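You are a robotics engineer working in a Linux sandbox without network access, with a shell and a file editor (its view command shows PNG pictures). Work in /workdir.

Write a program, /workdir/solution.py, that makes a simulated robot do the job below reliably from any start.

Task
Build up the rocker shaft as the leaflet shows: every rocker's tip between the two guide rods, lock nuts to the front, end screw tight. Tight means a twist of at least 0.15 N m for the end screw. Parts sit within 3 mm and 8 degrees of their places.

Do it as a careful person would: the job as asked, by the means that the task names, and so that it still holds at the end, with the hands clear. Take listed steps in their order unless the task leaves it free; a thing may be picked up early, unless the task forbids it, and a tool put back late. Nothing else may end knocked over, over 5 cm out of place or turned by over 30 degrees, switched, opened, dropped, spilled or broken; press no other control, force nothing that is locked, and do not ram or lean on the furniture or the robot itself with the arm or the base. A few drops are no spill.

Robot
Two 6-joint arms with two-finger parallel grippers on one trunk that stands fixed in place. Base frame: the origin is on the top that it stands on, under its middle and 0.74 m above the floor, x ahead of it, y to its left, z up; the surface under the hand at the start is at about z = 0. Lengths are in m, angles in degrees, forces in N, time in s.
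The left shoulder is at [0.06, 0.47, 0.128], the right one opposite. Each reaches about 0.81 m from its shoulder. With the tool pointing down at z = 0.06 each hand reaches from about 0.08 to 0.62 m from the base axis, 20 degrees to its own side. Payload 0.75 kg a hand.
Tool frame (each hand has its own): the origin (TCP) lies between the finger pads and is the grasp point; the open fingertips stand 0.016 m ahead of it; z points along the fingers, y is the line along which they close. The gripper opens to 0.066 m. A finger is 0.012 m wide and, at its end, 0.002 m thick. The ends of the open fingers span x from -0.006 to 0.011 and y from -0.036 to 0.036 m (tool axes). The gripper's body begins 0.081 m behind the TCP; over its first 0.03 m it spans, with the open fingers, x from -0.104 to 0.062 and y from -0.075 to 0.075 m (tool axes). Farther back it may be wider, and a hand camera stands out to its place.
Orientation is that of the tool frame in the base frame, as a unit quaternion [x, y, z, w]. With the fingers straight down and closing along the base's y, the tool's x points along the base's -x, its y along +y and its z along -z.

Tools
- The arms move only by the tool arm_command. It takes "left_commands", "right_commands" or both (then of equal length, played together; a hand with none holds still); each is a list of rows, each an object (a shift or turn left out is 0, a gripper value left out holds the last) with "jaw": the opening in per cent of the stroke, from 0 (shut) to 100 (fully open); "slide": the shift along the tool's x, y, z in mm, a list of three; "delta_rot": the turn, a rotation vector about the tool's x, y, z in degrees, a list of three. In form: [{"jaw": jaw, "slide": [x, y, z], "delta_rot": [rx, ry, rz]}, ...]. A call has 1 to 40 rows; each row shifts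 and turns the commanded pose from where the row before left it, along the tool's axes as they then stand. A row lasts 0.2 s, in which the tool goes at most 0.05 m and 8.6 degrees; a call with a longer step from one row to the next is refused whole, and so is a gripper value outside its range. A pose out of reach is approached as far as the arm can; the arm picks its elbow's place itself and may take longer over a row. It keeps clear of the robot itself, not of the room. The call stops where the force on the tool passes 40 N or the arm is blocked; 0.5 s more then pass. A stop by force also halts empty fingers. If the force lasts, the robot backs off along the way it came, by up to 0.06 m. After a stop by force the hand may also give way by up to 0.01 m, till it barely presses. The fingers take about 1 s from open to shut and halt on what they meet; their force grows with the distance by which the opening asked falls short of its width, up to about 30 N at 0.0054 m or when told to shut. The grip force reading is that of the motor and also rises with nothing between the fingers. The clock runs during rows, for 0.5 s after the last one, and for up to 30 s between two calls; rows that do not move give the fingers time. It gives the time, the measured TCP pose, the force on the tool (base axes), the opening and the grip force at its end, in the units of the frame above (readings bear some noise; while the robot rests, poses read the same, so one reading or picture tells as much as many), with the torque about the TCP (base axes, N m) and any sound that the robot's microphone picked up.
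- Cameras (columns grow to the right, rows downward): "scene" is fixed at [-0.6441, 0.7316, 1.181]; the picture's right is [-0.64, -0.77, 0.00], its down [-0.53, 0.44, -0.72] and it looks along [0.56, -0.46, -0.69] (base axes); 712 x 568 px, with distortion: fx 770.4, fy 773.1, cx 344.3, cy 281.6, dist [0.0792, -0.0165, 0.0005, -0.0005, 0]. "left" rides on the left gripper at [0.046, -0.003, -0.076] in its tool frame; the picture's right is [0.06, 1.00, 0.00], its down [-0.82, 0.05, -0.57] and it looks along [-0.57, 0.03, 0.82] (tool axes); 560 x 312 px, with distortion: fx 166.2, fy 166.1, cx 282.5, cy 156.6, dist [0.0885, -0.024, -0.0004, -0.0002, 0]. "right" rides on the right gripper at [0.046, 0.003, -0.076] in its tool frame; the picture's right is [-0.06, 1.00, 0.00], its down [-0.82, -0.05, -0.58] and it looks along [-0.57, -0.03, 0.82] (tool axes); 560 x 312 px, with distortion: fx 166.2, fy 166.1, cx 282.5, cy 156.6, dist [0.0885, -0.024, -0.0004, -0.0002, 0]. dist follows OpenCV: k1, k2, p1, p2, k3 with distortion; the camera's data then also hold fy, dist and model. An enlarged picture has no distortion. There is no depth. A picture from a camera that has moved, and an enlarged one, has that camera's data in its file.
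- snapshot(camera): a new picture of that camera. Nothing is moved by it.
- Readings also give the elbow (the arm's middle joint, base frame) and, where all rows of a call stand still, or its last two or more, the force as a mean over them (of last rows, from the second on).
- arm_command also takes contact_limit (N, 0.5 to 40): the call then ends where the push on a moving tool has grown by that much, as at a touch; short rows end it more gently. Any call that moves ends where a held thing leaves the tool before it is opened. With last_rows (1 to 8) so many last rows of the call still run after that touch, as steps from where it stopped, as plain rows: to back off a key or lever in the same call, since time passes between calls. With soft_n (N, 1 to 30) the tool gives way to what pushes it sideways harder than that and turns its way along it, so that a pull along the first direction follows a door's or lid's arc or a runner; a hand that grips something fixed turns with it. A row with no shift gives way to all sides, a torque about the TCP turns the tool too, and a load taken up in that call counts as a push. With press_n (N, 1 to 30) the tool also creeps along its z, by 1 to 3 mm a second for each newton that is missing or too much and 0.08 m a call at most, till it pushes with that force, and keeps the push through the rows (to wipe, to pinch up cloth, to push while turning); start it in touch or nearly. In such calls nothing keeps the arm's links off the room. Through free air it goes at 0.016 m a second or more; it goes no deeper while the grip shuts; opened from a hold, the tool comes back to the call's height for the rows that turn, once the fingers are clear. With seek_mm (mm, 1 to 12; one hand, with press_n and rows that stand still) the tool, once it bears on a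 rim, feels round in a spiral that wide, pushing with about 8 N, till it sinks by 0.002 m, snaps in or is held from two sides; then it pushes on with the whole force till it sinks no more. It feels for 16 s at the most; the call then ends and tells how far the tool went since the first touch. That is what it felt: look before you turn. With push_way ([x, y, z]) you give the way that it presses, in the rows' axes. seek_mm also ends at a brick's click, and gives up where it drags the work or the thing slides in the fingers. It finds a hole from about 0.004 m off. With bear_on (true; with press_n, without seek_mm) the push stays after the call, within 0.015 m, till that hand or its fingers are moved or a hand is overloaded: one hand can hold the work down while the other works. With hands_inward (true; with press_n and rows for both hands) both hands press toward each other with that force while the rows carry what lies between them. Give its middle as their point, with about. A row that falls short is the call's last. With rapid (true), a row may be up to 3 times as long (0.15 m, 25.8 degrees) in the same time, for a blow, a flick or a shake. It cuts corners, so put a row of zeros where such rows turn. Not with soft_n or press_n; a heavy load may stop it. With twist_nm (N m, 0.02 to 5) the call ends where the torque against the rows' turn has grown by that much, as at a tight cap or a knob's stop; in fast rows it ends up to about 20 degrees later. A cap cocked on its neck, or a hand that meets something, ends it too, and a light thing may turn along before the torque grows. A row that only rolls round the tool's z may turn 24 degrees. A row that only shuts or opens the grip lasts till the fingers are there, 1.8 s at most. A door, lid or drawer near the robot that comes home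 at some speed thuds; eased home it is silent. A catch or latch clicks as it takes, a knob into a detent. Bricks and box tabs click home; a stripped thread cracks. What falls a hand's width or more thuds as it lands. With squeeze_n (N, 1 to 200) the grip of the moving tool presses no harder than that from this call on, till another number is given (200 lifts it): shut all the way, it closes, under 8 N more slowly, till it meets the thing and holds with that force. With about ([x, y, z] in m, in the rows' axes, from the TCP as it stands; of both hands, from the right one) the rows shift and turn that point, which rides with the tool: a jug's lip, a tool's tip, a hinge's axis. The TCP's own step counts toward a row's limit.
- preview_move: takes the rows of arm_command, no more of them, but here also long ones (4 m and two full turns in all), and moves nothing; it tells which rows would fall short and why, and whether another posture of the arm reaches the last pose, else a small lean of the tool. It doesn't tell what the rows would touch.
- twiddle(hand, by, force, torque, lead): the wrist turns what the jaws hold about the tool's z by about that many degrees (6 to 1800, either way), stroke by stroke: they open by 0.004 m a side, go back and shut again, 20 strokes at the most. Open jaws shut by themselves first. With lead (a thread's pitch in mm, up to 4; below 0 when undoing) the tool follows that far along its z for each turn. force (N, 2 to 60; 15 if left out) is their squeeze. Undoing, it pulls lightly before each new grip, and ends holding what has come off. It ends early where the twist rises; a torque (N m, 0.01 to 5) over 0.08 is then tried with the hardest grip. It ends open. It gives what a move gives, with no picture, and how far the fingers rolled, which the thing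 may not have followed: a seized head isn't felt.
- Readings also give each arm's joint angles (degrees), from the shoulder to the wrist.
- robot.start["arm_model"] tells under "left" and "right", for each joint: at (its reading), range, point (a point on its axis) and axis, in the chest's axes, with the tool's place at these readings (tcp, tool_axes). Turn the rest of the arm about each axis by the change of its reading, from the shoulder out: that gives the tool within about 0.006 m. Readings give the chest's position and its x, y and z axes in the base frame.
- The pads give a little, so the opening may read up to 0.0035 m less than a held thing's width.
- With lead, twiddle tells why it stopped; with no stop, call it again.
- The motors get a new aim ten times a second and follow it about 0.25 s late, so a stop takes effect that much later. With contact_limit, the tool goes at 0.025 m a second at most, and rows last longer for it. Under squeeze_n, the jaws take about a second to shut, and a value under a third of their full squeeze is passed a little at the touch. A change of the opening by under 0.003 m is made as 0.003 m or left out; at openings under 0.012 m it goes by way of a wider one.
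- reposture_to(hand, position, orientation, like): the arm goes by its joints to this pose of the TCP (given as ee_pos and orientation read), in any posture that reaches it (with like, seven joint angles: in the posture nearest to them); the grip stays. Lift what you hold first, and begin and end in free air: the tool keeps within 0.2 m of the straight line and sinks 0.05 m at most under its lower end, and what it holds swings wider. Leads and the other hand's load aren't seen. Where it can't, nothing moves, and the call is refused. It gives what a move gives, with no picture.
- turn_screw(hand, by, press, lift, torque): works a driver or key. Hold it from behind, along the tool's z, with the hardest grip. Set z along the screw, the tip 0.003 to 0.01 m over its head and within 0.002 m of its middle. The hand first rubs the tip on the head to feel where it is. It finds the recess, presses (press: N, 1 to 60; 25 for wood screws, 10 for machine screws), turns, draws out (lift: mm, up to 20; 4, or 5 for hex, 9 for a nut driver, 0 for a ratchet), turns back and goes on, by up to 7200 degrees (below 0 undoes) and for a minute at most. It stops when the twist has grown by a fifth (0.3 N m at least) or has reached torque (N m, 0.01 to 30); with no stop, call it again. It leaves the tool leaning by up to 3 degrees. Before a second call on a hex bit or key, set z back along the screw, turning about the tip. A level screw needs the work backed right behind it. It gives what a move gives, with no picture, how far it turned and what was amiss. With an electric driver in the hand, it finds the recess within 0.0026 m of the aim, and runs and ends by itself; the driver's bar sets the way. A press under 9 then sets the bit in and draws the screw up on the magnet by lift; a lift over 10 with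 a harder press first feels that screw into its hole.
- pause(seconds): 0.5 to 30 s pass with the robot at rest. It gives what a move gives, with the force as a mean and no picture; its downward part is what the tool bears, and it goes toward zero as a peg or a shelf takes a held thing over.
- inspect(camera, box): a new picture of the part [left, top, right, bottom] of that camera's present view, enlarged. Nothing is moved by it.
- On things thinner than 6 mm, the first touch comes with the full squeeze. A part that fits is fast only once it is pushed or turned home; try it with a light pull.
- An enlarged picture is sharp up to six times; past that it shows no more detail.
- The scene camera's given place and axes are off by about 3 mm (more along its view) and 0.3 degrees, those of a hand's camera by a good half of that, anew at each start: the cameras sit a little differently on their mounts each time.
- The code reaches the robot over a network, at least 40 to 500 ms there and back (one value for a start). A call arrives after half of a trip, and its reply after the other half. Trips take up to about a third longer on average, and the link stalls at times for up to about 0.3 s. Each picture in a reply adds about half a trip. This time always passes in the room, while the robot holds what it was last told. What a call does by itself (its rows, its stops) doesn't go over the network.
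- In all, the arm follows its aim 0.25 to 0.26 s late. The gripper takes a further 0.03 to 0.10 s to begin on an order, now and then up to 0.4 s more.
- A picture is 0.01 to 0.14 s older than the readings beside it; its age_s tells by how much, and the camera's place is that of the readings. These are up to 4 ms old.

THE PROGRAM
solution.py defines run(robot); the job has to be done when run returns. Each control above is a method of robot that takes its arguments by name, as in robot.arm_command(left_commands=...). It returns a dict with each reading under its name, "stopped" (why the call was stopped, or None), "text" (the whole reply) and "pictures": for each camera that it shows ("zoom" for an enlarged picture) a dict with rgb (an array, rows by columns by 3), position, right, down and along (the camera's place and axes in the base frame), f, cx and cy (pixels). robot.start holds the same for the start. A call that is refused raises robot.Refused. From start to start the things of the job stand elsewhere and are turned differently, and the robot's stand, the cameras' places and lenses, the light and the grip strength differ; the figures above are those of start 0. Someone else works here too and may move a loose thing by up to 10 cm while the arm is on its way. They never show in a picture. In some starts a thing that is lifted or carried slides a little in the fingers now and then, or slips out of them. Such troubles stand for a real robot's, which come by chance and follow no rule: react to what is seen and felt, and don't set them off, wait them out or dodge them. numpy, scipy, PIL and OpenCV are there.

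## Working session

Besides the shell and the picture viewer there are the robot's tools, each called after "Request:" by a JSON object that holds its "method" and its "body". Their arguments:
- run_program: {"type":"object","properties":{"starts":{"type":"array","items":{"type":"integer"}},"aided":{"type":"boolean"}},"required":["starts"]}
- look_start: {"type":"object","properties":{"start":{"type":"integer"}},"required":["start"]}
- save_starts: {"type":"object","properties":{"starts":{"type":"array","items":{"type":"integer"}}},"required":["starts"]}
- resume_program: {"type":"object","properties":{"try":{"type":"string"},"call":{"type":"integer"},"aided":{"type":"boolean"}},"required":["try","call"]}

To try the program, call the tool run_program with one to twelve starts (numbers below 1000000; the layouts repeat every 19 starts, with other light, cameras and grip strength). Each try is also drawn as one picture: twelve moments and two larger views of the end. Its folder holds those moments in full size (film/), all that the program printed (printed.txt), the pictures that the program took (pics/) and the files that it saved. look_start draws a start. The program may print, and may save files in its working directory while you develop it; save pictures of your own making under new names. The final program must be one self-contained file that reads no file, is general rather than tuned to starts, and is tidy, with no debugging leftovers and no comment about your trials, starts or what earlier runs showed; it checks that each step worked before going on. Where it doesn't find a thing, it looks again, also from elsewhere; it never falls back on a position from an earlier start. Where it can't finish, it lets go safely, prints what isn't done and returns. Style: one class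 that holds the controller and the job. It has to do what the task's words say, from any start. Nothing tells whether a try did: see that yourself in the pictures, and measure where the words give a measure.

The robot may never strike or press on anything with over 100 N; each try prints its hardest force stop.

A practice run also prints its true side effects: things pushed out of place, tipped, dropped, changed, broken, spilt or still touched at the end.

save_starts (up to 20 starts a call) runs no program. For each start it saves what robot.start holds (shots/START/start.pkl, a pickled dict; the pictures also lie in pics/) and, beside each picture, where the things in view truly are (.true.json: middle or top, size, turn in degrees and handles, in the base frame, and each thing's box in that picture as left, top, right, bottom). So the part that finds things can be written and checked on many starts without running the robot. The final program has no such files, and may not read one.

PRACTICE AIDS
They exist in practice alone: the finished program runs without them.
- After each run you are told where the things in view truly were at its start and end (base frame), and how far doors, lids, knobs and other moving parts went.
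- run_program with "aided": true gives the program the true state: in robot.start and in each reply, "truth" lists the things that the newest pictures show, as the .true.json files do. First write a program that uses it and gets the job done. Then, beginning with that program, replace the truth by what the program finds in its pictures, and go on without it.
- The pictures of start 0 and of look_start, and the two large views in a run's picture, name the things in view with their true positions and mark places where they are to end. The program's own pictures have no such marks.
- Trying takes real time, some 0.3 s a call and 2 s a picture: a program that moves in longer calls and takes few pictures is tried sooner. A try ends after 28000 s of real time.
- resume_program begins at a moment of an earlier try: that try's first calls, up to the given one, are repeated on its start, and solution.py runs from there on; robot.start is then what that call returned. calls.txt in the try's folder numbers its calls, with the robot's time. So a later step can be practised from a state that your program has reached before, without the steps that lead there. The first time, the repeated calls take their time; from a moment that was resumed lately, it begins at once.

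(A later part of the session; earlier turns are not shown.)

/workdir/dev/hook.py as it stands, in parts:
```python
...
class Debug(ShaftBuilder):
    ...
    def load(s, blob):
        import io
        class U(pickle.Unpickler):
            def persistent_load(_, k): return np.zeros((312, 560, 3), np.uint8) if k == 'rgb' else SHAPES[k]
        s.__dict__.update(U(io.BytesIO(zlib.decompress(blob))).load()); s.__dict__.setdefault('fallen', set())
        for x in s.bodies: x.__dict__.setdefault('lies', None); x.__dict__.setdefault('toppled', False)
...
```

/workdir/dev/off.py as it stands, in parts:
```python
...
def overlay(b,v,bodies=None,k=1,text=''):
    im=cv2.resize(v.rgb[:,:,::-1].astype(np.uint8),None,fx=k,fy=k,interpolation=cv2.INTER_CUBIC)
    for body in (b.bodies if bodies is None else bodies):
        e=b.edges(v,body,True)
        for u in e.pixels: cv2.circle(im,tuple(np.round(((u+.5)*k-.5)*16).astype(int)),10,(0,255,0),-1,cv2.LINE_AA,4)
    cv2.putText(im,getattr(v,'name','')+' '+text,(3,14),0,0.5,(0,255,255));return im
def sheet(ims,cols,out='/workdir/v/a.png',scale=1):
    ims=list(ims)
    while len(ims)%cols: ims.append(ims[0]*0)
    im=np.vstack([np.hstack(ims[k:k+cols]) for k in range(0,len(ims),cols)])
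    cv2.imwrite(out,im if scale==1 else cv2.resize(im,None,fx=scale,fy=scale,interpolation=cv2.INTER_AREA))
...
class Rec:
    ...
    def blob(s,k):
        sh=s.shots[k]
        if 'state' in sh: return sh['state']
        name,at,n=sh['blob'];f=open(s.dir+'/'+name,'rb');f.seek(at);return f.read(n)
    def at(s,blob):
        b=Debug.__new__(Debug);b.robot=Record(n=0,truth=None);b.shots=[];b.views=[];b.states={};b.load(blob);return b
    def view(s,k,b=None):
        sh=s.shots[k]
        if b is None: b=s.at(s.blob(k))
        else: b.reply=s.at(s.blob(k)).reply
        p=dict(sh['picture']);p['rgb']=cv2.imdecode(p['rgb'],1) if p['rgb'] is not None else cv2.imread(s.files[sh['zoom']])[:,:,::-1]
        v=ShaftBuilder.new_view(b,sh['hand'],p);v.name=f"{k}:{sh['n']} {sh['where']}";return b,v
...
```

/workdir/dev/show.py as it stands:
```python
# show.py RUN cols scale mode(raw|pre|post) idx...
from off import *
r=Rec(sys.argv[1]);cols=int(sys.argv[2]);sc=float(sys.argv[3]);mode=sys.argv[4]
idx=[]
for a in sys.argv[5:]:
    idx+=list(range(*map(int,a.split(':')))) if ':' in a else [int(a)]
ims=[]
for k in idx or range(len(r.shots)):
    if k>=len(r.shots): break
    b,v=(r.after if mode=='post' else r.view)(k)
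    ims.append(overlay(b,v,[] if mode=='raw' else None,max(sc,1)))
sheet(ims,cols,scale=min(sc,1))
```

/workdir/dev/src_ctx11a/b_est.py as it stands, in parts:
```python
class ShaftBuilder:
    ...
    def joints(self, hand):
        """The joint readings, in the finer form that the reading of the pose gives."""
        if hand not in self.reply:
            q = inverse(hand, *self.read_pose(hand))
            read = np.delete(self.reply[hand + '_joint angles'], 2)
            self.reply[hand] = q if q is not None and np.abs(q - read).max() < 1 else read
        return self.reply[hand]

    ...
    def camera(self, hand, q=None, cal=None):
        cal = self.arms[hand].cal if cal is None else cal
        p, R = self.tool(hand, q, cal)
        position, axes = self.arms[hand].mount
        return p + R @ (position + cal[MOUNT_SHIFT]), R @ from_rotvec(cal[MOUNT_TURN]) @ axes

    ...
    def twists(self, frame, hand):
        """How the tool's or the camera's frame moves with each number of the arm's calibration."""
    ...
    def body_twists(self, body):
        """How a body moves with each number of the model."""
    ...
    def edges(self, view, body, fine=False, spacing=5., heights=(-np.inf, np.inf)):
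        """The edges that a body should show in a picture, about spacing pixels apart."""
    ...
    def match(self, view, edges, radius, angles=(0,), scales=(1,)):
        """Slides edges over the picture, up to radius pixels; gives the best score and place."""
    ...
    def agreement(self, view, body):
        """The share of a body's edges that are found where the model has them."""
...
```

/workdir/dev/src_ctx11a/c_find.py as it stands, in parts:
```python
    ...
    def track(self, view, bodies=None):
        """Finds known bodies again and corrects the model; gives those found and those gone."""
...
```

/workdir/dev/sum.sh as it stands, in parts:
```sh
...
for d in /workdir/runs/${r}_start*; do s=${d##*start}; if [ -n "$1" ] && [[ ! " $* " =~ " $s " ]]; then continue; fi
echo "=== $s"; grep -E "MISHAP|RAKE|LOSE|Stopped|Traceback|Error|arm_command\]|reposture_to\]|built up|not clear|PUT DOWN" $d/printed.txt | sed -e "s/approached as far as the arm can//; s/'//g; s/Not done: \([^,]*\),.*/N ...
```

```bash
cd /workdir; grep -n "" runs/039_start9/printed.txt | sed -n '/\[5[5-9] t=/,/\[116 /p' | cut -c1-210 | grep -v "track jig" | head -90
```

```text
34:[57 t=120 v29]  settle [ 0.65  1.91 -2.32 -0.22  0.03 -0.23] -> [ 1.19 -0.56  1.4  -0.21 -0.02 -0.05] 3 moves
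35:[58 t=120 v30]  track collar ok p [242.2    3.87 262.23] axis [ 0.02 -0.24] yaw -75.2 agree 0.87 inhand [-0.53 -0.16 15.84] jig [243.57   3.33]
36:[60 t=123 v30]  settle [ 1.37 -0.53  1.38 -0.24 -0.02 -0.2 ] -> [-0.35  0.22 -1.52 -0.39  0.48  0.44] 2 moves
37:[61 t=123 v31]  track collar ok p [243.93   3.06 265.09] axis [-0.39 -0.58] yaw -75.8 agree 0.87 inhand [-0.59 -0.13 15.78] jig [243.59   3.33]
38:[62 t=126 v31]  nudge z 251.6 err [-0.59 -1.13 -3.35 -0.76  0.04  0.46] F=[1.9, 3.1, 10.8] T=[-0.31, 0.2, -0.01] w=26.4 g=32.7
39:[63 t=128 v31]  jaws 0 F=[0.4, 2.4, 8.3] T=[-0.26, 0.14, 0.11] w=27.0 g=7.3
40:[64 t=129 v31]  nudge z 245.2 err [ 0.22 -3.52 -3.81 -1.26  0.33 -0.01] F=[1.3, 6.5, 10.8] T=[-0.15, 0.12, -0.03] w=27.0 g=5.6
41:[65 t=131 v31]  nudge z 240.0 err [ 0.23 -3.05 -6.27 -1.08  0.02  0.51] F=[-1.2, -0.3, 3.8] T=[0.2, -0.05, 0.03] w=27.0 g=6.1
42:[66 t=132 v31]  nudge z 237.3 err [-0.03 -3.85 -5.39 -1.19  0.4   0.05] F=[-0.3, 5.2, 9.4] T=[-0.11, 0.11, -0.09] w=27.0 g=6.0
43:[67 t=134 v31]  nudge z 233.7 err [ 0.19 -2.17 -3.03 -0.62  0.59 -0.3 ] F=[1.4, 3.0, 6.2] T=[0.17, -0.02, -0.12] w=26.7 g=5.7
44:   [68 arm_command] stopped in row 4 (right hand): the held thing left the tool; the commanded pose is now the measured one stopped in row 4 (right hand): the held thing left the tool; the commanded pose is 
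45:[68 t=136 v31] MISHAP the arm was stopped ['mount', 'thread', 'thread', 'nudge', 'nudge']
46:[69 t=137 v31]  jaws 0 F=[1.5, 3.0, 2.0] T=[-0.05, 0.08, -0.01] w=23.2 g=31.9
47:[71 t=143 v31]  slide [243.45  -1.84 311.52] err [-0.37 -2.49 -0.04 -0.38 -0.11  0.04] F=[-6.2, -11.3, -9.8] T=[0.17, -0.05, 0.09] w=23.2 g=32.1
48:Trying again: the arm was stopped
49:[73 t=144 v32]  track collar ok p [240.35   8.41 281.13] axis [-1.76  1.06] yaw -75.4 agree 0.62 inhand [ 3.06 -2.53 16.81] jig [243.82   3.32]
50:[74 t=147 v32]  settle [ 3.48 -5.09 -1.52  1.05  1.76  0.27] -> [-0.09 -0.18 -1.22  0.14  0.04 -0.29] 1 moves
51:[75 t=147 v33]  track collar ok p [243.94   3.8  281.05] axis [-0.47  0.21] yaw -74.9 agree 0.65 inhand [ 3.03 -2.53 16.91] jig [243.82   3.32]
52:[76 t=149 v33]  slide [246.88  -8.07 276.36] err [-0.75 -0.07 -0.31 -0.04  0.31 -0.01] F=[6.6, 12.9, 5.8] T=[-0.2, 0.02, -0.01] w=23.2 g=31.5
53:[77 t=149 v34]  track collar ok p [244.68   3.44 263.98] axis [-0.63 -0.1 ] yaw -74.8 agree 0.62 inhand [ 3.05 -2.52 16.98] jig [243.82   3.33]
54:[78 t=151 v34]  settle [-0.87 -0.11 -0.37 -0.1   0.63 -0.39] -> [ 0.38  0.21  0.22 -0.28 -0.02  0.11] 1 moves
55:[79 t=151 v35]  track collar ok p [243.65   3.16 263.33] axis [-0.55  0.04] yaw -75.1 agree 0.64 inhand [ 3.11 -2.56 17.04] jig [243.8    3.34]
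56:[80 t=153 v35]  nudge z 251.6 err [-0.25 -0.83 -3.69 -0.1   0.36  0.07] F=[3.7, 7.4, 5.6] T=[-0.08, 0.14, 0.04] w=23.2 g=31.6
57:[81 t=155 v35]  nudge z 251.6 err [-0.35 -0.73 -3.49 -0.1   0.36  0.07] F=[3.5, 8.0, 4.7] T=[-0.11, 0.18, 0.01] w=23.2 g=32.2
58:[82 t=156 v35]  nudge z 251.6 err [-0.35 -0.63 -3.39 -0.1   0.36  0.07] F=[3.7, 6.7, 3.2] T=[-0.12, 0.16, -0.01] w=23.2 g=31.9
59:[83 t=157 v35]  jaws 0 F=[3.3, 9.2, 3.0] T=[-0.16, 0.04, -0.05] w=23.9 g=7.2
60:[84 t=159 v35]  nudge z 243.7 err [ 0.17 -1.53 -6.2  -0.21  0.34 -0.15] F=[3.1, 7.4, 6.2] T=[-0.18, 0.19, -0.02] w=23.9 g=7.0
61:[85 t=161 v35]  nudge z 240.9 err [ 0.45 -0.92 -2.52  0.13  0.31 -0.05] F=[4.4, 10.1, 5.5] T=[-0.2, 0.14, -0.04] w=23.9 g=7.4
62:[86 t=162 v35]  nudge z 234.4 err [ 0.72 -1.87 -5.25 -0.13  0.21  0.03] F=[2.8, 8.6, 5.7] T=[-0.06, 0.21, 0.1] w=23.9 g=7.4
63:[87 t=165 v35]  nudge z 230.7 err [ 0.74 -1.95 -3.01 -0.23  0.41 -0.38] F=[3.9, 10.3, 5.6] T=[-0.15, 0.14, 0.04] w=23.6 g=5.6
64:[88 t=166 v35]  nudge z 224.7 err [ 0.91 -2.6  -4.61 -0.14  0.6  -0.13] F=[3.1, 9.9, 6.7] T=[-0.18, 0.1, 0.08] w=23.2 g=3.7
65:[89 t=168 v35]  nudge z 224.0 err [ 1.   -1.9  -3.68 -0.12  0.57 -0.04] F=[3.5, 10.1, 5.7] T=[-0.18, 0.07, 0.04] w=22.9 g=3.1
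66:[90 t=170 v35]  nudge z 224.0 err [ 1.47 -1.14 -1.03  0.16  0.39  0.33] F=[3.9, 10.1, 4.8] T=[-0.15, 0.02, 0.21] w=22.3 g=5.2
67:[90 t=170 v35] LIFT namespace(hand='left', side=np.float64(1.0), under=0, opening=21, skew=0, leans=(50, 50), bottom=54.0)
68:[91 t=172 v35]  jaws 21 F=[-2.4, -0.5, -2.7] T=[0.06, -0.07, 0.05] w=21.4 g=0.0
69:[94 t=179 v36]  slide [245.54  33.99 201.64] err [-3.17  0.34 -1.13  0.04  0.57 -0.28] F=[-4.2, 8.2, -0.1] T=[0.08, 0.05, -0.05] w=21.4 g=0.0
70:[97 t=183 v36]  settle [-3.17  0.34 -1.13  0.04  0.57 -0.28] -> [-2.93 -2.42  1.77 -0.26 -0.45 -0.38] 3 moves
71:[99 t=186 v37]  slide [245.75  19.98 201.64] err [-3.98 -0.89  1.1  -0.3   0.04 -0.28] F=[-1.9, 9.7, -2.2] T=[-0.05, 0.01, -0.05] w=21.4 g=0.5
72:[102 t=190 v37]  settle [-3.98 -0.89  1.1  -0.3   0.04 -0.28] -> [-3.29 -0.95  1.03 -0.21 -0.2   0.59] 3 moves
73:[103 t=191 v37]  jaws 31.3 F=[-4.9, -9.4, -5.7] T=[0.15, -0.02, 0.05] w=31.3 g=0.1
74:[104 t=194 v37]  slide [247.58 -12.02 302.6 ] err [-3.05 -0.36 -0.46 -0.2   0.37  0.13] F=[-6.4, -12.7, -8.4] T=[0.13, -0.08, 0.1] w=31.3 g=0.0
75:   [107 arm_command] stopped in row 6 (left hand): the force on the tool passed its limit at 43 N (the readings are from after the stop); the commanded pose is now the measured one stops so far: 1, the harde
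76:   [108 reposture_to]  stops so far: 1, the hardest at 43 N
77:   [109 arm_command] stopped in row 5 (left hand): the force on the tool passed its limit at 47 N (the readings are from after the stop); the commanded pose is now the measured one stops so far: 2, the harde
78:[109 t=202 v38] MISHAP the arm was stopped ['mount', 'carry_down', 'slide', 'slide']
79:Trying again: the arm was stopped
80:[109 t=202 v38] MARK check_seat 
81:[110 t=202 v39]  track collar GONE p [245.38   2.23  36.02] axis [-0.  0.] yaw -75.1 agree 0.12   jig [245.23   2.2 ]
82:   [111 reposture_to]  stops so far: 2, the hardest at 47 N
83:   [112 arm_command] stopped in row 3 (left hand): the force on the tool passed its limit at 43 N (the readings are from after the stop); the commanded pose is now the measured one stops so far: 3, the harde
84:[112 t=206 v39] MISHAP the arm was stopped on its way ['check_seat', 'take_turn', 'park', 'travel']
85:Trying again: the arm was stopped on its way
86:[113 t=206 v40]  track collar GONE p [245.23   2.2   36.03] axis [-0.  0.] yaw -75.1 agree 0.30   jig [245.16   2.11]
87:   [114 reposture_to]  stops so far: 3, the hardest at 47 N
88:   [115 arm_command]  heard: thud, thud, thud | stops so far: 3, the hardest at 47 N
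89:   [116 arm_command]  heard: thud, thud | stops so far: 3, the hardest at 47 N
```

```bash
cd /workdir; python3 dev/show.py 039_start9 3 0.8 post 35:41; python3 - <<'E'
import pickle,numpy as np
np.set_printoptions(suppress=True,precision=2,linewidth=200)
r=pickle.load(open('runs/039_start9/rec.pkl','rb'))
for c in r['calls']:
    if 91<=c[0]<=116 and c[1]!='inspect':
        print(c[0],c[1],[k for k in c[2]],len(c[2].get('left_commands',[])),c[3]['left_joint angles'],c[3]['left_ft_force'],round(c[3]['left_gripper_width']*1000,1))
E
```

```text
91 arm_command ['left_commands'] 1 [13.4, -34.1, 0.0, 104.0, 20.5, 102.4, 105.3] [-2.4, -0.5, -2.7] 21.4
92 arm_command ['left_commands'] 16 [55.4, -3.8, 0.0, 114.1, 46.8, 34.0, 109.4] [2.2, 1.0, 4.8] 21.4
94 arm_command ['left_commands'] 10 [57.4, 1.8, 0.0, 106.5, 48.3, 35.8, 108.7] [-4.2, 8.2, -0.1] 21.4
95 arm_command ['left_commands'] 2 [57.3, 1.7, 0.0, 106.8, 50.1, 35.6, 107.0] [8.5, -11.2, 2.4] 21.7
96 arm_command ['left_commands'] 2 [57.1, 1.7, 0.0, 106.9, 50.5, 35.8, 106.9] [3.1, -1.5, 4.5] 22.0
97 arm_command ['left_commands'] 2 [57.1, 1.8, 0.0, 106.9, 48.7, 36.3, 108.9] [6.6, -7.1, -0.9] 21.7
99 arm_command ['left_commands'] 4 [58.5, 3.9, 0.0, 103.9, 47.1, 35.9, 110.8] [-1.9, 9.7, -2.2] 21.4
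100 arm_command ['left_commands'] 3 [58.2, 4.2, 0.0, 103.7, 48.1, 36.8, 109.2] [-2.2, 6.9, -1.8] 22.0
101 arm_command ['left_commands'] 2 [58.2, 4.2, 0.0, 103.7, 47.9, 36.8, 109.8] [5.1, -4.8, -7.4] 22.0
102 arm_command ['left_commands'] 2 [58.2, 4.1, 0.0, 103.6, 47.7, 36.8, 109.8] [7.7, -7.0, -6.7] 22.0
103 arm_command ['right_commands'] 0 [58.2, 4.1, 0.0, 103.6, 47.6, 36.9, 109.8] [7.4, -6.3, -5.5] 22.0
104 arm_command ['right_commands'] 0 [58.2, 4.1, 0.0, 103.6, 47.6, 36.9, 109.9] [7.6, -5.8, -4.8] 22.0
105 arm_command ['left_commands'] 7 [58.8, 4.4, 0.0, 107.9, 60.0, 30.3, 95.0] [-7.3, 25.3, 27.7] 20.1
107 arm_command ['left_commands'] 12 [58.9, 4.4, 0.0, 108.4, 62.0, 30.1, 92.8] [-4.1, 1.7, -1.3] 20.5
108 reposture_to ['hand', 'position', 'like', 'orientation'] 0 [58.9, 4.4, 0.0, 108.5, 62.3, 29.9, 92.4] [4.6, -7.3, 0.6] 21.1
109 arm_command ['left_commands'] 10 [58.7, 4.2, 0.0, 108.4, 61.1, 30.0, 93.5] [-1.7, 0.3, -0.4] 18.9
111 reposture_to ['hand', 'position', 'like', 'orientation'] 0 [58.7, 4.2, 0.0, 108.5, 61.7, 30.0, 93.0] [6.0, -8.0, 1.4] 18.9
112 arm_command ['left_commands'] 18 [58.4, 4.3, 0.0, 108.3, 61.4, 30.9, 92.5] [3.2, -3.2, 1.5] 18.6
114 reposture_to ['hand', 'position', 'like', 'orientation'] 0 [58.6, 4.2, 0.0, 108.3, 61.5, 30.9, 92.8] [5.8, -5.9, 0.8] 22.0
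115 arm_command ['left_commands'] 18 [15.3, -33.9, 0.0, 100.1, 20.0, 106.0, 107.3] [0.4, -2.0, -5.3] 19.5
116 arm_command ['right_commands'] 0 [15.3, -33.9, 0.0, 100.1, 20.0, 106.1, 107.3] [1.7, -1.7, -5.5] 19.5
```

View /workdir/v/a.png

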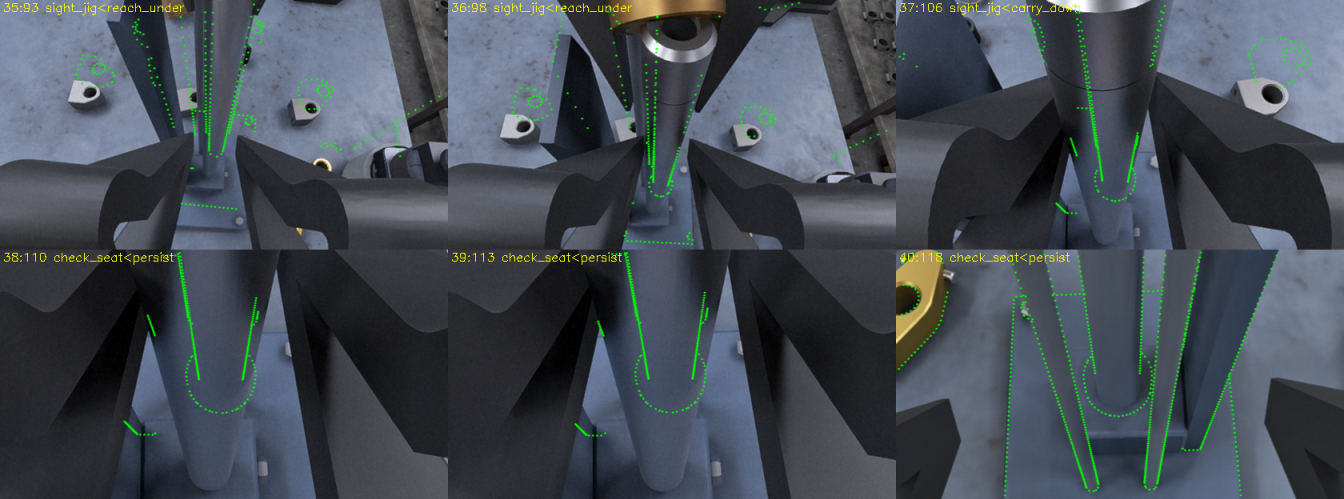

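```bash
cd /workdir/dev; cat off.py; cat > t40.py <<'E'
from off import *
r=Rec('039_start9')
for k in list(range(0,24))+[35,36,37]:
    b,v=r.view(k)
    a=b.arms[v.hand]
    sd=np.sqrt(np.diag(b.covariance)[a.state])
    print(k,v.hand[0],r.shots[k]['where'][:12],'q',b.joints(v.hand).round(0),'cal',a.cal[:9].round(1),'sd',sd[:9].round(1))
E
python3 t40.py 2>&1 | cut -c1-220
```

```text
# offline helpers
import sys,glob,pickle,json,time
import numpy as np,cv2
np.set_printoptions(suppress=True,linewidth=200,precision=2)
src=''.join(open(f).read() for f in sorted(glob.glob('/workdir/dev/src/*.py')))
exec(compile(src,'sol','exec'))
TRUTH=json.load(open('/workdir/dev/truth.json'))
KIND={'thrust collar':'collar','exhaust rocker':'exhaust','intake rocker':'intake','shaft pedestal':'pedestal','spacer sleeve':'sleeve','shaft end cap':'cap','end screw':'screw'}
def true_parts(ts):
    out=[]
    for t in ts:
        k=KIND.get(t['name'])
        if k in(None,'screw'): continue
        off={'exhaust':(6,-1),'intake':(6,-1),'pedestal':(0,6)}.get(k,(0,0));c=np.array(t['centre'])*1000-turn(2,t['yaw'])@[*off,0];c[2]=0
        out.append((k,c,t['yaw']))
    return out
def builder(i):
    return ShaftBuilder(Record(start=pickle.load(open(f'/workdir/shots/{i}/start.pkl','rb'))))
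def oldview(b,run,name,hand):
    d=pickle.load(open(f'/workdir/runs/{run}/{name}.pkl','rb'));p=d['cam'];p['rgb']=cv2.imread(f'/workdir/runs/{run}/{name}.png')[:,:,::-1]
    if 'dist' in p:
        K=np.array([[p['f'],0,p['cx']],[0,p['fy'],p['cy']],[0,0,1]]);K2=K.copy();K2[1,1]=p['f'];p['rgb']=cv2.undistort(p['rgb'].copy(),K,p['dist'],None,K2)
    b.reply=d['r'];v=b.new_view(hand,p);v.name=name;return v
def overlay(b,v,bodies=None,k=1,text=''):
    im=cv2.resize(v.rgb[:,:,::-1].astype(np.uint8),None,fx=k,fy=k,interpolation=cv2.INTER_CUBIC)
    for body in (b.bodies if bodies is None else bodies):
        e=b.edges(v,body,True)
        for u in e.pixels: cv2.circle(im,tuple(np.round(((u+.5)*k-.5)*16).astype(int)),10,(0,255,0),-1,cv2.LINE_AA,4)
    cv2.putText(im,getattr(v,'name','')+' '+text,(3,14),0,0.5,(0,255,255));return im
def sheet(ims,cols,out='/workdir/v/a.png',scale=1):
    ims=list(ims)
    while len(ims)%cols: ims.append(ims[0]*0)
    im=np.vstack([np.hstack(ims[k:k+cols]) for k in range(0,len(ims),cols)])
    cv2.imwrite(out,im if scale==1 else cv2.resize(im,None,fx=scale,fy=scale,interpolation=cv2.INTER_AREA))
exec(compile(open('/workdir/dev/hook.py').read(),'hook','exec'))
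class Rec:
    def __init__(s,run):
        d=glob.glob(f'/workdir/runs/{run}') or glob.glob(f'/workdir/runs/{run}*') ; assert len(d)==1,d
        s.dir=d[0];s.__dict__.update(pickle.load(open(s.dir+'/rec.pkl','rb')))
        s.files=sorted(glob.glob(s.dir+'/pics/*_zoom.png'),key=lambda f:int(f.split('/')[-1].split('_')[0]))
    def blob(s,k):
        sh=s.shots[k]
        if 'state' in sh: return sh['state']
        name,at,n=sh['blob'];f=open(s.dir+'/'+name,'rb');f.seek(at);return f.read(n)
    def at(s,blob):
        b=Debug.__new__(Debug);b.robot=Record(n=0,truth=None);b.shots=[];b.views=[];b.states={};b.load(blob);return b
    def view(s,k,b=None):
        sh=s.shots[k]
        if b is None: b=s.at(s.blob(k))
        else: b.reply=s.at(s.blob(k)).reply
        p=dict(sh['picture']);p['rgb']=cv2.imdecode(p['rgb'],1) if p['rgb'] is not None else cv2.imread(s.files[sh['zoom']])[:,:,::-1]
        v=ShaftBuilder.new_view(b,sh['hand'],p);v.name=f"{k}:{sh['n']} {sh['where']}";return b,v
    def after(s,k):
        """view k with the state as it was at the next picture"""
        b,v=s.view(k)
        b2=s.at(s.blob(k+1) if k+1<len(s.shots) else s.states[max(s.states)]);b2.reply=b.reply
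        return b2,v
0 l find_jig<get q [ 66.   7.  68.  13.  75. 155.] cal [0. 0. 0. 0. 0. 0. 0. 0. 0.] sd [1.  1.  1.  2.5 2.5 2.5 7.  7.  7. ]
1 l find_jig<get q [ 63.  13.  58.  15.  79. 154.] cal [0. 0. 0. 0. 0. 0. 0. 0. 0.] sd [1.  1.  1.  2.5 2.5 2.5 7.  7.  7. ]
2 r find_jig<get q [ 64.  10.  63.  14.  76. 155.] cal [0. 0. 0. 0. 0. 0. 0. 0. 0.] sd [1.  1.  1.  2.5 2.5 2.5 7.  7.  7. ]
3 r find_jig<get q [ 64.  15.  53.  14.  81. 155.] cal [0. 0. 0. 0. 0. 0. 0. 0. 0.] sd [1.  1.  1.  2.5 2.5 2.5 7.  7.  7. ]
4 l look_over<su q [ 64.   2.  71.   8.  86. 151.] cal [-0.7 -0.1  0.2  2.   1.3  3.8  1.4  3.2  1.2] sd [0.8 0.7 0.9 0.8 0.9 1.6 6.3 5.7 5. ]
5 l look_over<su q [ 64.   2.  71.   8.  86. 151.] cal [-0.6  0.   0.1  1.7  1.   4.4  0.9  3.6  2. ] sd [0.7 0.7 0.8 0.4 0.8 0.8 5.8 5.2 4.6]
6 l look_over<su q [ 64.   2.  71.   8.  86. 151.] cal [-0.5  0.7 -0.5  1.7  1.1  4.3  0.6  4.9  3.7] sd [0.7 0.5 0.7 0.3 0.8 0.6 5.6 5.  4.2]
7 l look_over<su q [ 49. -21.  95.  13.  88. 136.] cal [-0.5  0.6 -0.5  1.7  1.1  4.3  0.7  4.7  3.5] sd [0.7 0.5 0.7 0.3 0.8 0.6 5.6 4.9 4.2]
8 l look_over<su q [ 49. -21.  95.  13.  88. 136.] cal [-0.5  0.2 -0.3  1.8  1.3  4.2  1.5  3.2  1.7] sd [0.6 0.4 0.7 0.3 0.7 0.5 5.4 4.6 3.8]
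9 l look_over<su q [ 49. -21.  95.  13.  88. 136.] cal [-0.4 -0.3 -0.1  1.7  1.6  4.5  2.6  1.6 -1.1] sd [0.6 0.3 0.7 0.3 0.7 0.4 5.4 4.5 3.6]
10 l look_over<su q [ 14. -34. 104.  20. 102. 106.] cal [-0.4 -0.3 -0.2  1.7  1.6  4.5  2.7  1.8 -0.9] sd [0.6 0.3 0.7 0.3 0.7 0.4 5.4 4.5 3.5]
11 l look_over<su q [ 14. -34. 104.  20. 102. 106.] cal [-0.4 -0.3 -0.2  1.7  1.6  4.5  2.7  1.8 -0.9] sd [0.6 0.3 0.7 0.3 0.7 0.4 5.4 4.5 3.5]
12 l look_over<su q [ 14. -34. 104.  20. 102. 106.] cal [-0.4 -0.3 -0.1  1.5  1.7  4.5  2.7  1.5 -1. ] sd [0.6 0.3 0.7 0.2 0.6 0.4 5.4 4.5 3.3]
13 r look_over<su q [ 64.   3.  68.   8.  88. 152.] cal [-0.3  0.   0.3  1.5  1.   2.7 -1.1 -3.6 -1.8] sd [0.7 0.7 0.9 0.6 0.9 1.  5.6 5.  4.9]
14 r look_over<su q [ 64.   3.  68.   8.  88. 152.] cal [-0.5 -0.1  0.2  1.6  1.2  2.7 -1.2 -2.8 -2.9] sd [0.6 0.6 0.8 0.4 0.8 0.7 5.3 4.7 4.4]
15 r look_over<su q [ 64.   3.  68.   8.  88. 152.] cal [-0.5 -0.1  0.2  1.6  1.2  2.6 -1.5 -2.7 -2.3] sd [0.5 0.6 0.8 0.3 0.8 0.6 5.3 4.6 4.3]
16 r look_over<su q [ 49. -20.  93.  13.  90. 138.] cal [-0.4 -0.1  0.3  1.6  1.1  2.7 -1.3 -3.1 -1.8] sd [0.5 0.5 0.7 0.3 0.8 0.5 5.3 4.6 4.3]
17 r detect_block q [ 49. -20.  93.  13.  90. 138.] cal [-0.5 -0.1  0.3  1.7  1.2  2.6 -1.3 -2.8 -1.9] sd [0.5 0.5 0.7 0.3 0.8 0.5 5.3 4.4 4.2]
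18 r look_over<su q [ 49. -20.  93.  13.  90. 138.] cal [-0.5 -0.2  0.3  1.6  1.2  2.6 -1.7 -2.7 -2.3] sd [0.5 0.5 0.7 0.3 0.8 0.5 5.1 4.3 4.1]
19 r look_over<su q [ 49. -20.  93.  13.  90. 138.] cal [-0.5 -0.3  0.3  1.6  1.3  2.6 -1.5 -2.2 -3. ] sd [0.5 0.3 0.7 0.3 0.7 0.5 5.  4.  3.5]
20 r look_over<su q [ 13. -33. 102.  20. 103. 107.] cal [-0.5 -0.3  0.3  1.6  1.4  2.6 -1.5 -2.  -3.3] sd [0.5 0.3 0.7 0.3 0.7 0.4 5.  3.9 3.5]
21 r look_over<su q [ 13. -33. 102.  20. 103. 107.] cal [-0.5 -0.3  0.3  1.6  1.4  2.7 -1.2 -1.8 -3.3] sd [0.5 0.3 0.7 0.3 0.7 0.4 4.6 3.8 3.4]
22 r look_over<su q [ 13. -33. 102.  20. 103. 107.] cal [-0.5 -0.4  0.4  1.7  1.3  2.6 -1.3 -2.  -2.8] sd [0.5 0.3 0.7 0.2 0.6 0.4 4.6 3.7 3.3]
23 r approach<app q [44. 46. 55. 24. 93. 54.] cal [-0.5 -0.2  0.5  1.7  1.2  2.6 -1.7 -2.4 -2. ] sd [0.4 0.2 0.6 0.2 0.6 0.4 4.6 3.7 3. ]
35 l sight_jig<re q [ 55.  -4. 114.  47.  34. 109.] cal [-0.5 -0.5 -0.1  1.5  1.7  4.6  2.  -0.1 -1.7] sd [0.5 0.2 0.6 0.2 0.6 0.4 5.1 3.6 2.9]
36 l sight_jig<re q [ 57.   2. 107.  49.  36. 109.] cal [-0.8 -0.8  4.6  1.7 -2.8  3.  -1.   2.8 17.3] sd [0.4 0.2 0.3 0.2 0.2 0.3 5.1 3.6 1.8]
37 l sight_jig<ca q [ 59.   4. 108.  60.  30.  95.] cal [-0.9 -0.7  4.7  1.9 -2.9  2.8 -1.2  2.8 17.4] sd [0.4 0.2 0.3 0.2 0.2 0.3 5.  3.6 1.7]
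```

```bash
cd /workdir/dev; cat > t40.py <<'E'
from off import *
r=Rec('039_start9')
b,v=r.view(35)
ims=[overlay(b,v,[b.jig],text='pre')]
e=b.edges(v,b.jig);print(len(e.points),e.share,e.pixel,'depths',np.percentile(np.linalg.norm(e.points-b.camera('left')[0],axis=1),[5,50,95]), 'agree',b.agreement(v,b.jig))
ct=b.twists(b.camera,'left');motion=b.body_twists(b.jig)-ct
shift = motion[:3] + np.cross(motion[3:].T, e.points.mean(0)).T
sigma = np.sqrt(np.linalg.eigvalsh(shift @ b.covariance @ shift.T)[-1]);print('sigma',sigma)
sc,px=b.match(v,e,min(1.5+3*sigma,20)/e.pixel);print(sc,(px-e.pixels).mean(0),min(1.5+3*sigma,20)/e.pixel)
for rad in (3,6,10,15,20,30):
    sc,px=b.match(v,e,rad);print(rad,sc,(px-e.pixels).mean(0))
b.verbose=False
b.track(v,[b.jig]);ims.append(overlay(b,v,[b.jig],text='post'));print('agree',b.agreement(v,b.jig),b.arms['left'].cal[:9])
sheet(ims,2,scale=1.2)
E
python3 t40.py 2>&1 | cut -c1-220
```

```text
210 0.4535637149028078 0.19372495795292882 depths [111.21 206.81 292.89] agree 0.9095238095238095
sigma 3.0681125712593977
0.706628731576646 [  9. -39.] 55.255336363934724
3 0.701822784000374 [-3.  0.]
6 0.7063076492311698 [-3. -3.]
10 0.7063076492311698 [-3. -3.]
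15 0.7063076492311698 [-3. -3.]
20 0.7063076492311698 [-3. -3.]
30 0.7063076492311698 [-3. -3.]
agree 0.6176470588235294 [-0.83 -0.78  4.62  1.73 -2.75  3.   -0.97  2.84 17.3 ]
```

View /workdir/v/a.png

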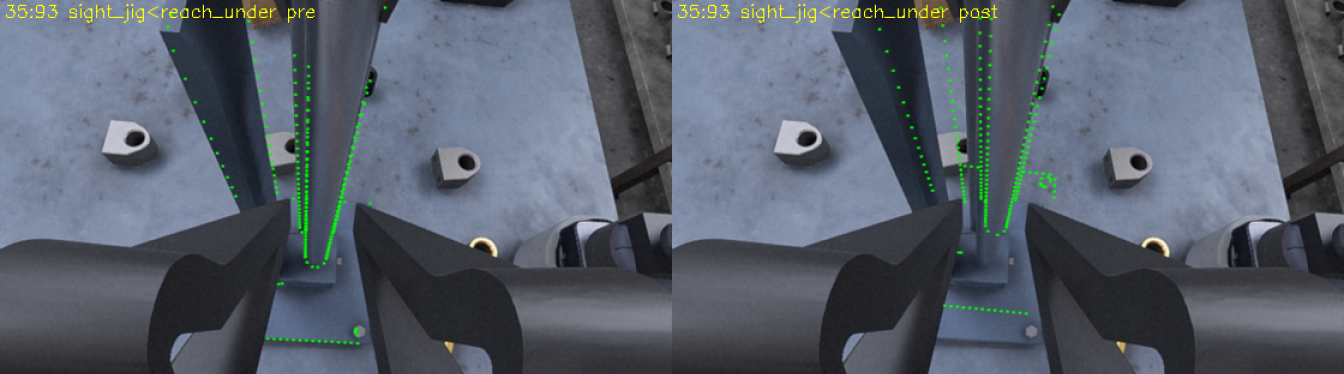

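```bash
cd /workdir/dev; cat > t41.py <<'E'
from off import *
out=[]
for d in sorted(glob.glob('/workdir/runs/039_start*')+glob.glob('/workdir/runs/037_start*')):
    r=Rec(d.split('/')[-1]); prev=None
    for k in range(min(len(r.shots),330)):
        b=r.at(r.blob(k))
        if prev is not None:
            h=r.shots[k-1]['hand'];a,a0=b.arms[h],prev.arms[h];s=a.state[:15]
            dlt=a.cal[:15]-a0.cal[:15];m=np.sqrt(dlt@np.linalg.solve(prev.covariance[np.ix_(s,s)],dlt))
            out.append((m,d.split('/')[-1],k-1,r.shots[k-1]['where']))
        prev=b
out.sort(reverse=True);print(len(out),np.percentile([o[0] for o in out],[50,90,99,99.9]))
for o in out[:25]:print('%.1f'%o[0],*o[1:])
E
python3 t41.py
```

```text
5724 [0.2  0.73 1.8  2.6 ]
15.9 039_start9 41 check_seat<persist
7.9 039_start9 35 sight_jig<reach_under
2.8 037_start19 25 approach<approach
2.7 037_start19 47 check_seat<persist
2.7 037_start31 106 approach<approach
2.6 039_start11 3 find_jig<get_bearings
2.6 039_start11 23 approach<approach
2.6 039_start17 54 check_seat<persist
2.6 039_start16 23 approach<approach
2.6 037_start30 3 find_jig<get_bearings
2.4 037_start36 32 sight_jig<carry_down
2.4 039_start13 25 approach<approach
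2.4 039_start14 231 close_up<look
2.4 037_start23 87 approach<approach
2.4 039_start13 20 look_over<survey
2.4 037_start32 20 look_over<survey
2.4 037_start19 23 look_over<survey
2.3 037_start30 41 sight_jig<carry_down
2.3 037_start30 43 approach<approach
2.3 039_start5 23 approach<approach
2.2 039_start12 45 check_seat<persist
2.2 039_start9 37 sight_jig<carry_down
2.2 037_start31 47 check_seat<persist
2.2 037_start33 3 find_jig<get_bearings
2.2 037_start30 59 sight_jig<carry_down
```

```bash
cd /workdir; for s in 11:55:75 2:331:365; do IFS=: read a b c <<<$s; echo == $a; awk -v b=$b -v c=$c '{n=$1; gsub(/[^0-9]/,"",n); if (n+0>=b && n+0<=c) print}' runs/039_start$a/printed.txt | grep -vE "settle|slide|nudge" | cut -c1-150 | head -24; done; for s in 13 18 14; do echo "=== $s"; grep -E "MISHAP|RAKE|LOSE|DROP|NEW .* LYING|FACE|LAND|Stopped|Traceback|Error|arm_command\]|PUT DOWN" runs/039_start$s/printed.txt | sed -e "s/'//g; s/Not done.*//" | cut -c1-130 | awk '{k=$0; sub(/^[^]]*]/,"",k); if (seen[k]++<1) print}' | head -48; done
```

```text
== 11
[55 t=114 v30]  track collar ok p [156.3   48.29 263.84] axis [-0.07 -0.28] yaw -74.8 agree 0.91 inhand [ 0.78 -0.93 20.87] jig [155.93  47.65]
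[55 t=114 v30] DROP over the shaft
[56 t=116 v30]  jaws 60 F=[6.2, 14.3, 6.7] T=[-0.18, 0.05, -0.05] w=59.9 g=0.0
[56 t=116 v30] MISHAP test drop ['mount', 'thread', 'thread', 'align']
[57 t=117 v30]  jaws 0 F=[2.5, 9.0, 2.5] T=[-0.01, -0.02, -0.12] w=0.0 g=24.3
[57 t=117 v30] LOSE collar [155.79  47.57 264.21]
[66 t=133 v36] NEW collar [ 64.85 -82.49   0.  ] 0 
[68 t=133 v38] PICK collar [ 64.97 -82.8 ] yaw -2 right cost 1.0 48 lean 30 head 180 [ 71.77  21.24 107.4   39.37  63.43  56.94]
[70 t=143 v38]  jaws 48 F=[1.5, -3.5, 0.3] T=[0.07, 0.06, 0.14] w=48.3 g=0.1
[73 t=148 v40]  track collar ok p [ 72.52 -79.79  -0.  ] axis [0. 0.] yaw 3.3 agree 1.00   jig [155.53  47.21]
[75 t=151 v41]  track collar ok p [ 72.46 -79.82   0.  ] axis [0. 0.] yaw 3.5 agree 1.00   jig [155.51  47.19]
== 2
[331 t=576 v122]  track sleeve ok p [249.38   1.62 263.66] axis [-0.02  0.26] yaw -150.4 agree 0.98 inhand [-4.32  0.04 25.28] jig [250.19   1.62]
[331 t=576 v122] DROP over the shaft
[332 t=578 v122]  jaws 60 F=[3.0, 7.5, 2.4] T=[0.06, -0.07, -0.13] w=60.5 g=0.1
[332 t=578 v122] MISHAP test drop ['mount', 'thread', 'thread', 'align']
[333 t=579 v122]  jaws 0 F=[2.6, 4.1, 1.3] T=[0.05, -0.17, 0.01] w=0.0 g=19.3
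[333 t=579 v122] LOSE sleeve [253.82  -0.85 267.63]
[334 t=581 v122]  jaws 66.0 F=[-0.8, 0.8, -0.6] T=[0.03, -0.08, -0.12] w=66.0 g=0.1
[352 t=594 v138] NEW sleeve [137.77 -33.81   0.  ] 0 
[354 t=594 v140] PICK sleeve [ 252.92 -207.69] yaw 1 right cost 0.0 46 lean 30 head -120 [54.47 26.99 97.94 -0.08 85.25 -4.06]
[355 t=600 v140]  jaws 46 F=[-5.1, -14.1, -9.1] T=[0.11, -0.09, 0.07] w=46.0 g=0.1
[359 t=610 v142]  track sleeve ok p [ 252.87 -207.68   -0.01] axis [-0. -0.] yaw 0.9 agree 0.98   jig [250.19   1.63]
[361 t=612 v143]  track sleeve ok p [ 252.87 -207.68   -0.01] axis [-0. -0.] yaw 0.9 agree 0.94   jig [250.19   1.63]
[363 t=616 v143]  jaws 0 F=[3.8, 6.6, 6.3] T=[-0.16, -0.02, 0.19] w=25.0 g=25.4
[365 t=618 v144]  track sleeve ok p [ 253.18 -207.3    41.2 ] axis [-0.07 -0.35] yaw 0.2 agree 1.00 inhand [-4.63 -0.03 24.62] jig [250.19   1.63]
=== 13
[56 t=139 v29] DROP collar [270.  80.   8.] tilt 90
[58 t=143 v29] MISHAP test drop [mount, thread, drop]
[59 t=145 v29] LOSE collar [274.4   81.89  79.35]
[63 t=155 v31] NEW collar [274.57  79.39  14.03] 96 LYING 90
   [76 arm_command] stopped in row 18 (left hand): the held thing left the tool; the commanded pose is now the measured one heard:
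[76 t=177 v37] MISHAP the arm was stopped on its way [mount, thread, thread, travel]
[77 t=178 v37] LOSE collar [136.63  47.02 304.78]
[112 t=220 v50] MISHAP the collar did not go onto the shaft [mount, thread, thread]
[114 t=224 v50] PUT DOWN
[254 t=446 v91] DROP intake [178.24  35.     0.05] tilt 0
   [255 arm_command]  heard: thud
[257 t=451 v91] LOSE intake [176.13  36.42 181.22]
[262 t=461 v93] FACE intake False
[312 t=554 v109] DROP sleeve [330. 200.   8.] tilt 90
[315 t=559 v109] LOSE sleeve [331.64 200.39  80.17]
[319 t=569 v111] NEW sleeve [331.58 196.53  12.97] 96 LYING 90
[498 t=875 v166] LAND sleeve [294.24 175.27  21.04] z axis [ 0.06  0.   -1.  ] tool lean -58
[500 t=878 v166] LOSE sleeve [294.24 175.27  21.04]
   [520 arm_command] stopped in row 8 (left hand): the held thing left the tool; the commanded pose is now the measured one stoppe
[520 t=913 v173] MISHAP the arm was stopped [mount, fetch, pick, shift, slide, slide]
[521 t=914 v173] LOSE sleeve [293.56 174.35  42.05]
[534 t=922 v183] NEW sleeve [183.61  63.85  22.97] -12 LYING 90
[534 t=922 v183] LOSE sleeve [180.9   54.65  22.97]
[534 t=922 v183] MISHAP the sleeve is out of reach [mount, fetch, rake]
[540 t=932 v188] NEW sleeve [324.42 198.07  12.97] -144 LYING 90
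[556 t=963 v195] LAND sleeve [294.89 175.56  19.26] z axis [ 0.05  0.   -1.  ] tool lean -58
[558 t=967 v195] LOSE sleeve [294.89 175.56  19.26]
[651 t=1118 v226] RAKE [125.57  33.65   0.  ] pedestal [-86.67  77.41] yaw 118 left cost 15.9 0 lean -72 head -100 [  74.45   20.2
[659 t=1139 v229] LOSE pedestal [ 38.91 111.02  -0.  ]
[660 t=1144 v229] DROP key [190. 180.   8.] tilt 15
[662 t=1148 v229] MISHAP test drop [mount, fetch, put_key_back, insert, drop]
   [663 arm_command]  heard: thud, thud
[663 t=1150 v229] LOSE key [191.74 179.05  97.9 ]
[667 t=1159 v231] LOSE collar [274.6   74.33  14.03]
[668 t=1159 v232] NEW key [327.52 110.62   2.99] -78 LYING 86
[853 t=1414 v333] MISHAP the collar was not found [mount, fetch, search]
Stopped: the collar was not found. 
=== 18
   [77 arm_command] stopped in row 5 (left hand): the held thing left the tool; the commanded pose is now the measured one stopped
[77 t=159 v36] MISHAP the arm was stopped [mount, carry_down, slide, slide]
[210 t=371 v75] DROP sleeve [ 290. -140.    8.] tilt 90
[212 t=374 v75] MISHAP test drop [mount, thread, drop]
[213 t=376 v75] LOSE sleeve [ 290.17 -139.4    81.61]
[218 t=386 v78] NEW sleeve [ 308.51 -137.41   12.97] -84 LYING 90
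[307 t=516 v105] PUT DOWN
[442 t=719 v142] LAND sleeve [ 269.03 -151.34   21.2 ] z axis [ 0.1  -0.01 -1.  ] tool lean -56
[444 t=722 v142] LOSE sleeve [ 269.03 -151.34   21.2 ]
[504 t=813 v159] MISHAP the fingers did not catch the exhaust [mount, fetch, pick]
[507 t=823 v160] LOSE exhaust [ 21.04 170.36   0.  ]
[507 t=823 v160] MISHAP the exhaust is no longer where it was [mount, fetch, pick, approach, approach, look]
[565 t=931 v180] RAKE [125.57 -33.65   0.  ] pedestal [-19.78 -85.5 ] yaw -80 right cost 9.5 0 lean -50 head 60 [  73.76    9.39  
[578 t=956 v183] LOSE pedestal [ 105.73 -119.12   -0.  ]
[588 t=979 v189] DROP key [ 230. -180.    8.] tilt 15
[590 t=983 v189] MISHAP test drop [mount, fetch, put_key_back, insert, drop]
[591 t=984 v189] LOSE key [ 235.39 -179.33   96.82]
[596 t=994 v192] NEW key [220.84 -50.25  84.  ] -90 LYING 180
[717 t=1190 v228] DROP cap [ 190. -180.    8.] tilt 123
[720 t=1195 v228] LOSE cap [ 190.33 -182.12  126.55]
[725 t=1207 v230] FACE cap upside down
[744 t=1239 v237] LAND cap [ 295.32 -174.29   15.97] z axis [ 0.96 -0.25 -0.11] tool lean -59
[746 t=1243 v237] LOSE cap [ 295.32 -174.29   15.97]
[751 t=1254 v239] NEW cap [ 297.28 -169.92   14.03] -12 LYING 90
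[768 t=1283 v246] LAND cap [ 297.   -174.5     5.08] z axis [-0.26 -0.01  0.97] tool lean -43
[770 t=1287 v246] LOSE cap [ 297.   -174.5     5.08]
[797 t=1333 v255] LAND cap [ 295.82 -174.77   16.1 ] z axis [ 0.95 -0.26 -0.17] tool lean -62
[799 t=1336 v255] LOSE cap [ 295.82 -174.77   16.1 ]
[824 t=1381 v264] LAND cap [ 294.99 -175.59   14.95] z axis [ 0.96 -0.25 -0.11] tool lean -60
[826 t=1384 v264] LOSE cap [ 294.99 -175.59   14.95]
[826 t=1384 v264] MISHAP no grip on the cap reaches its place [mount, fetch]
[850 t=1430 v273] LAND cap [ 295.09 -174.09   15.57] z axis [ 0.99  0.01 -0.1 ] tool lean -58
[852 t=1433 v273] LOSE cap [ 295.09 -174.09   15.57]
[877 t=1480 v282] LAND cap [ 298.48 -173.77   16.02] z axis [ 0.99  0.   -0.1 ] tool lean -58
[879 t=1483 v282] LOSE cap [ 298.48 -173.77   16.02]
[884 t=1495 v284] NEW cap [ 306.4  -182.47   14.03] 180 LYING 90
[902 t=1526 v291] LAND cap [ 293.91 -174.28   15.23] z axis [ 0.21  0.   -0.98] tool lean -45
[904 t=1530 v291] LOSE cap [ 293.91 -174.28   15.23]
[928 t=1574 v300] LAND cap [ 296.06 -175.89   15.16] z axis [ 0.96 -0.25 -0.11] tool lean -59
[930 t=1577 v300] LOSE cap [ 296.06 -175.89   15.16]
[935 t=1589 v302] NEW cap [ 294.17 -185.05   14.03] -12 LYING 90
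[953 t=1619 v309] LAND cap [ 296.23 -174.71    4.33] z axis [-0.21 -0.    0.98] tool lean -46
[955 t=1623 v309] LOSE cap [ 296.23 -174.71    4.33]
[982 t=1671 v318] LAND cap [ 295.95 -173.98   15.49] z axis [ 0.99  0.   -0.11] tool lean -59
[984 t=1674 v318] LOSE cap [ 295.95 -173.98   15.49]
[989 t=1688 v320] NEW cap [ 303.72 -173.79   14.03] 180 LYING 90
[1006 t=1717 v327] LAND cap [ 295.38 -174.3    13.73] z axis [ 0.11  0.   -0.99] tool lean -53
[1008 t=1721 v327] LOSE cap [ 295.38 -174.3    13.73]
=== 14
[99 t=177 v41] MISHAP the exhaust did not go onto the shaft [mount, thread, thread]
[180 t=306 v65] DROP intake [210. 220.   8.] tilt 80
[182 t=309 v65] MISHAP test drop [mount, thread, drop]
[183 t=311 v65] LOSE intake [209.3  219.13 126.03]
[187 t=316 v67] FACE intake False
[413 t=664 v132] PUT DOWN
   [454 arm_command] stopped in row 7 (right hand): the held thing left the tool; the commanded pose is now the measured one stopp
[454 t=732 v145] MISHAP the arm was stopped on its way [mount, fetch, put_down, put_down, travel]
[455 t=733 v145] LOSE pedestal [ 194.17 -128.35   59.46]
[476 t=767 v153] DROP pedestal [ 290. -120.    8.] tilt 90
[479 t=772 v153] LOSE pedestal [ 290.12 -120.51   80.98]
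[489 t=791 v160] NEW pedestal [ 278.6  -142.78   19.  ] 84 LYING 90
[505 t=823 v167] LAND pedestal [ 297.18 -126.25    7.27] z axis [-0.15 -0.    0.99] tool lean -57
[507 t=826 v167] LOSE pedestal [ 297.18 -126.25    7.27]
   [526 arm_command] stopped in row 6 (right hand): the held thing left the tool; the commanded pose is now the measured one stopp
[526 t=864 v175] MISHAP the arm was stopped on its way [mount, thread, thread, travel]
[527 t=865 v175] LOSE pedestal [ 298.79 -124.18  127.5 ]
   [678 arm_command] stopped in row 1 (right hand): the held thing left the tool; the commanded pose is now the measured one stopp
[763 t=1252 v234] DROP key [ 190. -140.    8.] tilt 15
   [764 arm_command]  heard: thud
[765 t=1255 v234] MISHAP test drop [set_key, insert, drop]
[766 t=1257 v234] LOSE key [ 190.79 -137.8    96.45]
[772 t=1266 v238] NEW key [ 89.53 -74.61   2.99] 90 LYING 86
[787 t=1292 v244] LAND key [ 273.59 -160.87    3.56] z axis [0.5  0.86 0.07] tool lean 8
[789 t=1296 v244] LOSE key [ 273.59 -160.87    3.56]
[794 t=1304 v247] NEW key [ 261.28 -160.03    2.99] 150 LYING 86
[808 t=1331 v252] MISHAP test drop [set_key, key_in_block, put_key_back, insert, drop]
[809 t=1332 v252] LOSE key [ 193.24 -142.41   94.97]
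[813 t=1342 v254] NEW key [ 121.39 -199.06    2.99] 174 LYING 86
Traceback (most recent call last):
RecursionError: maximum recursion depth exceeded
```

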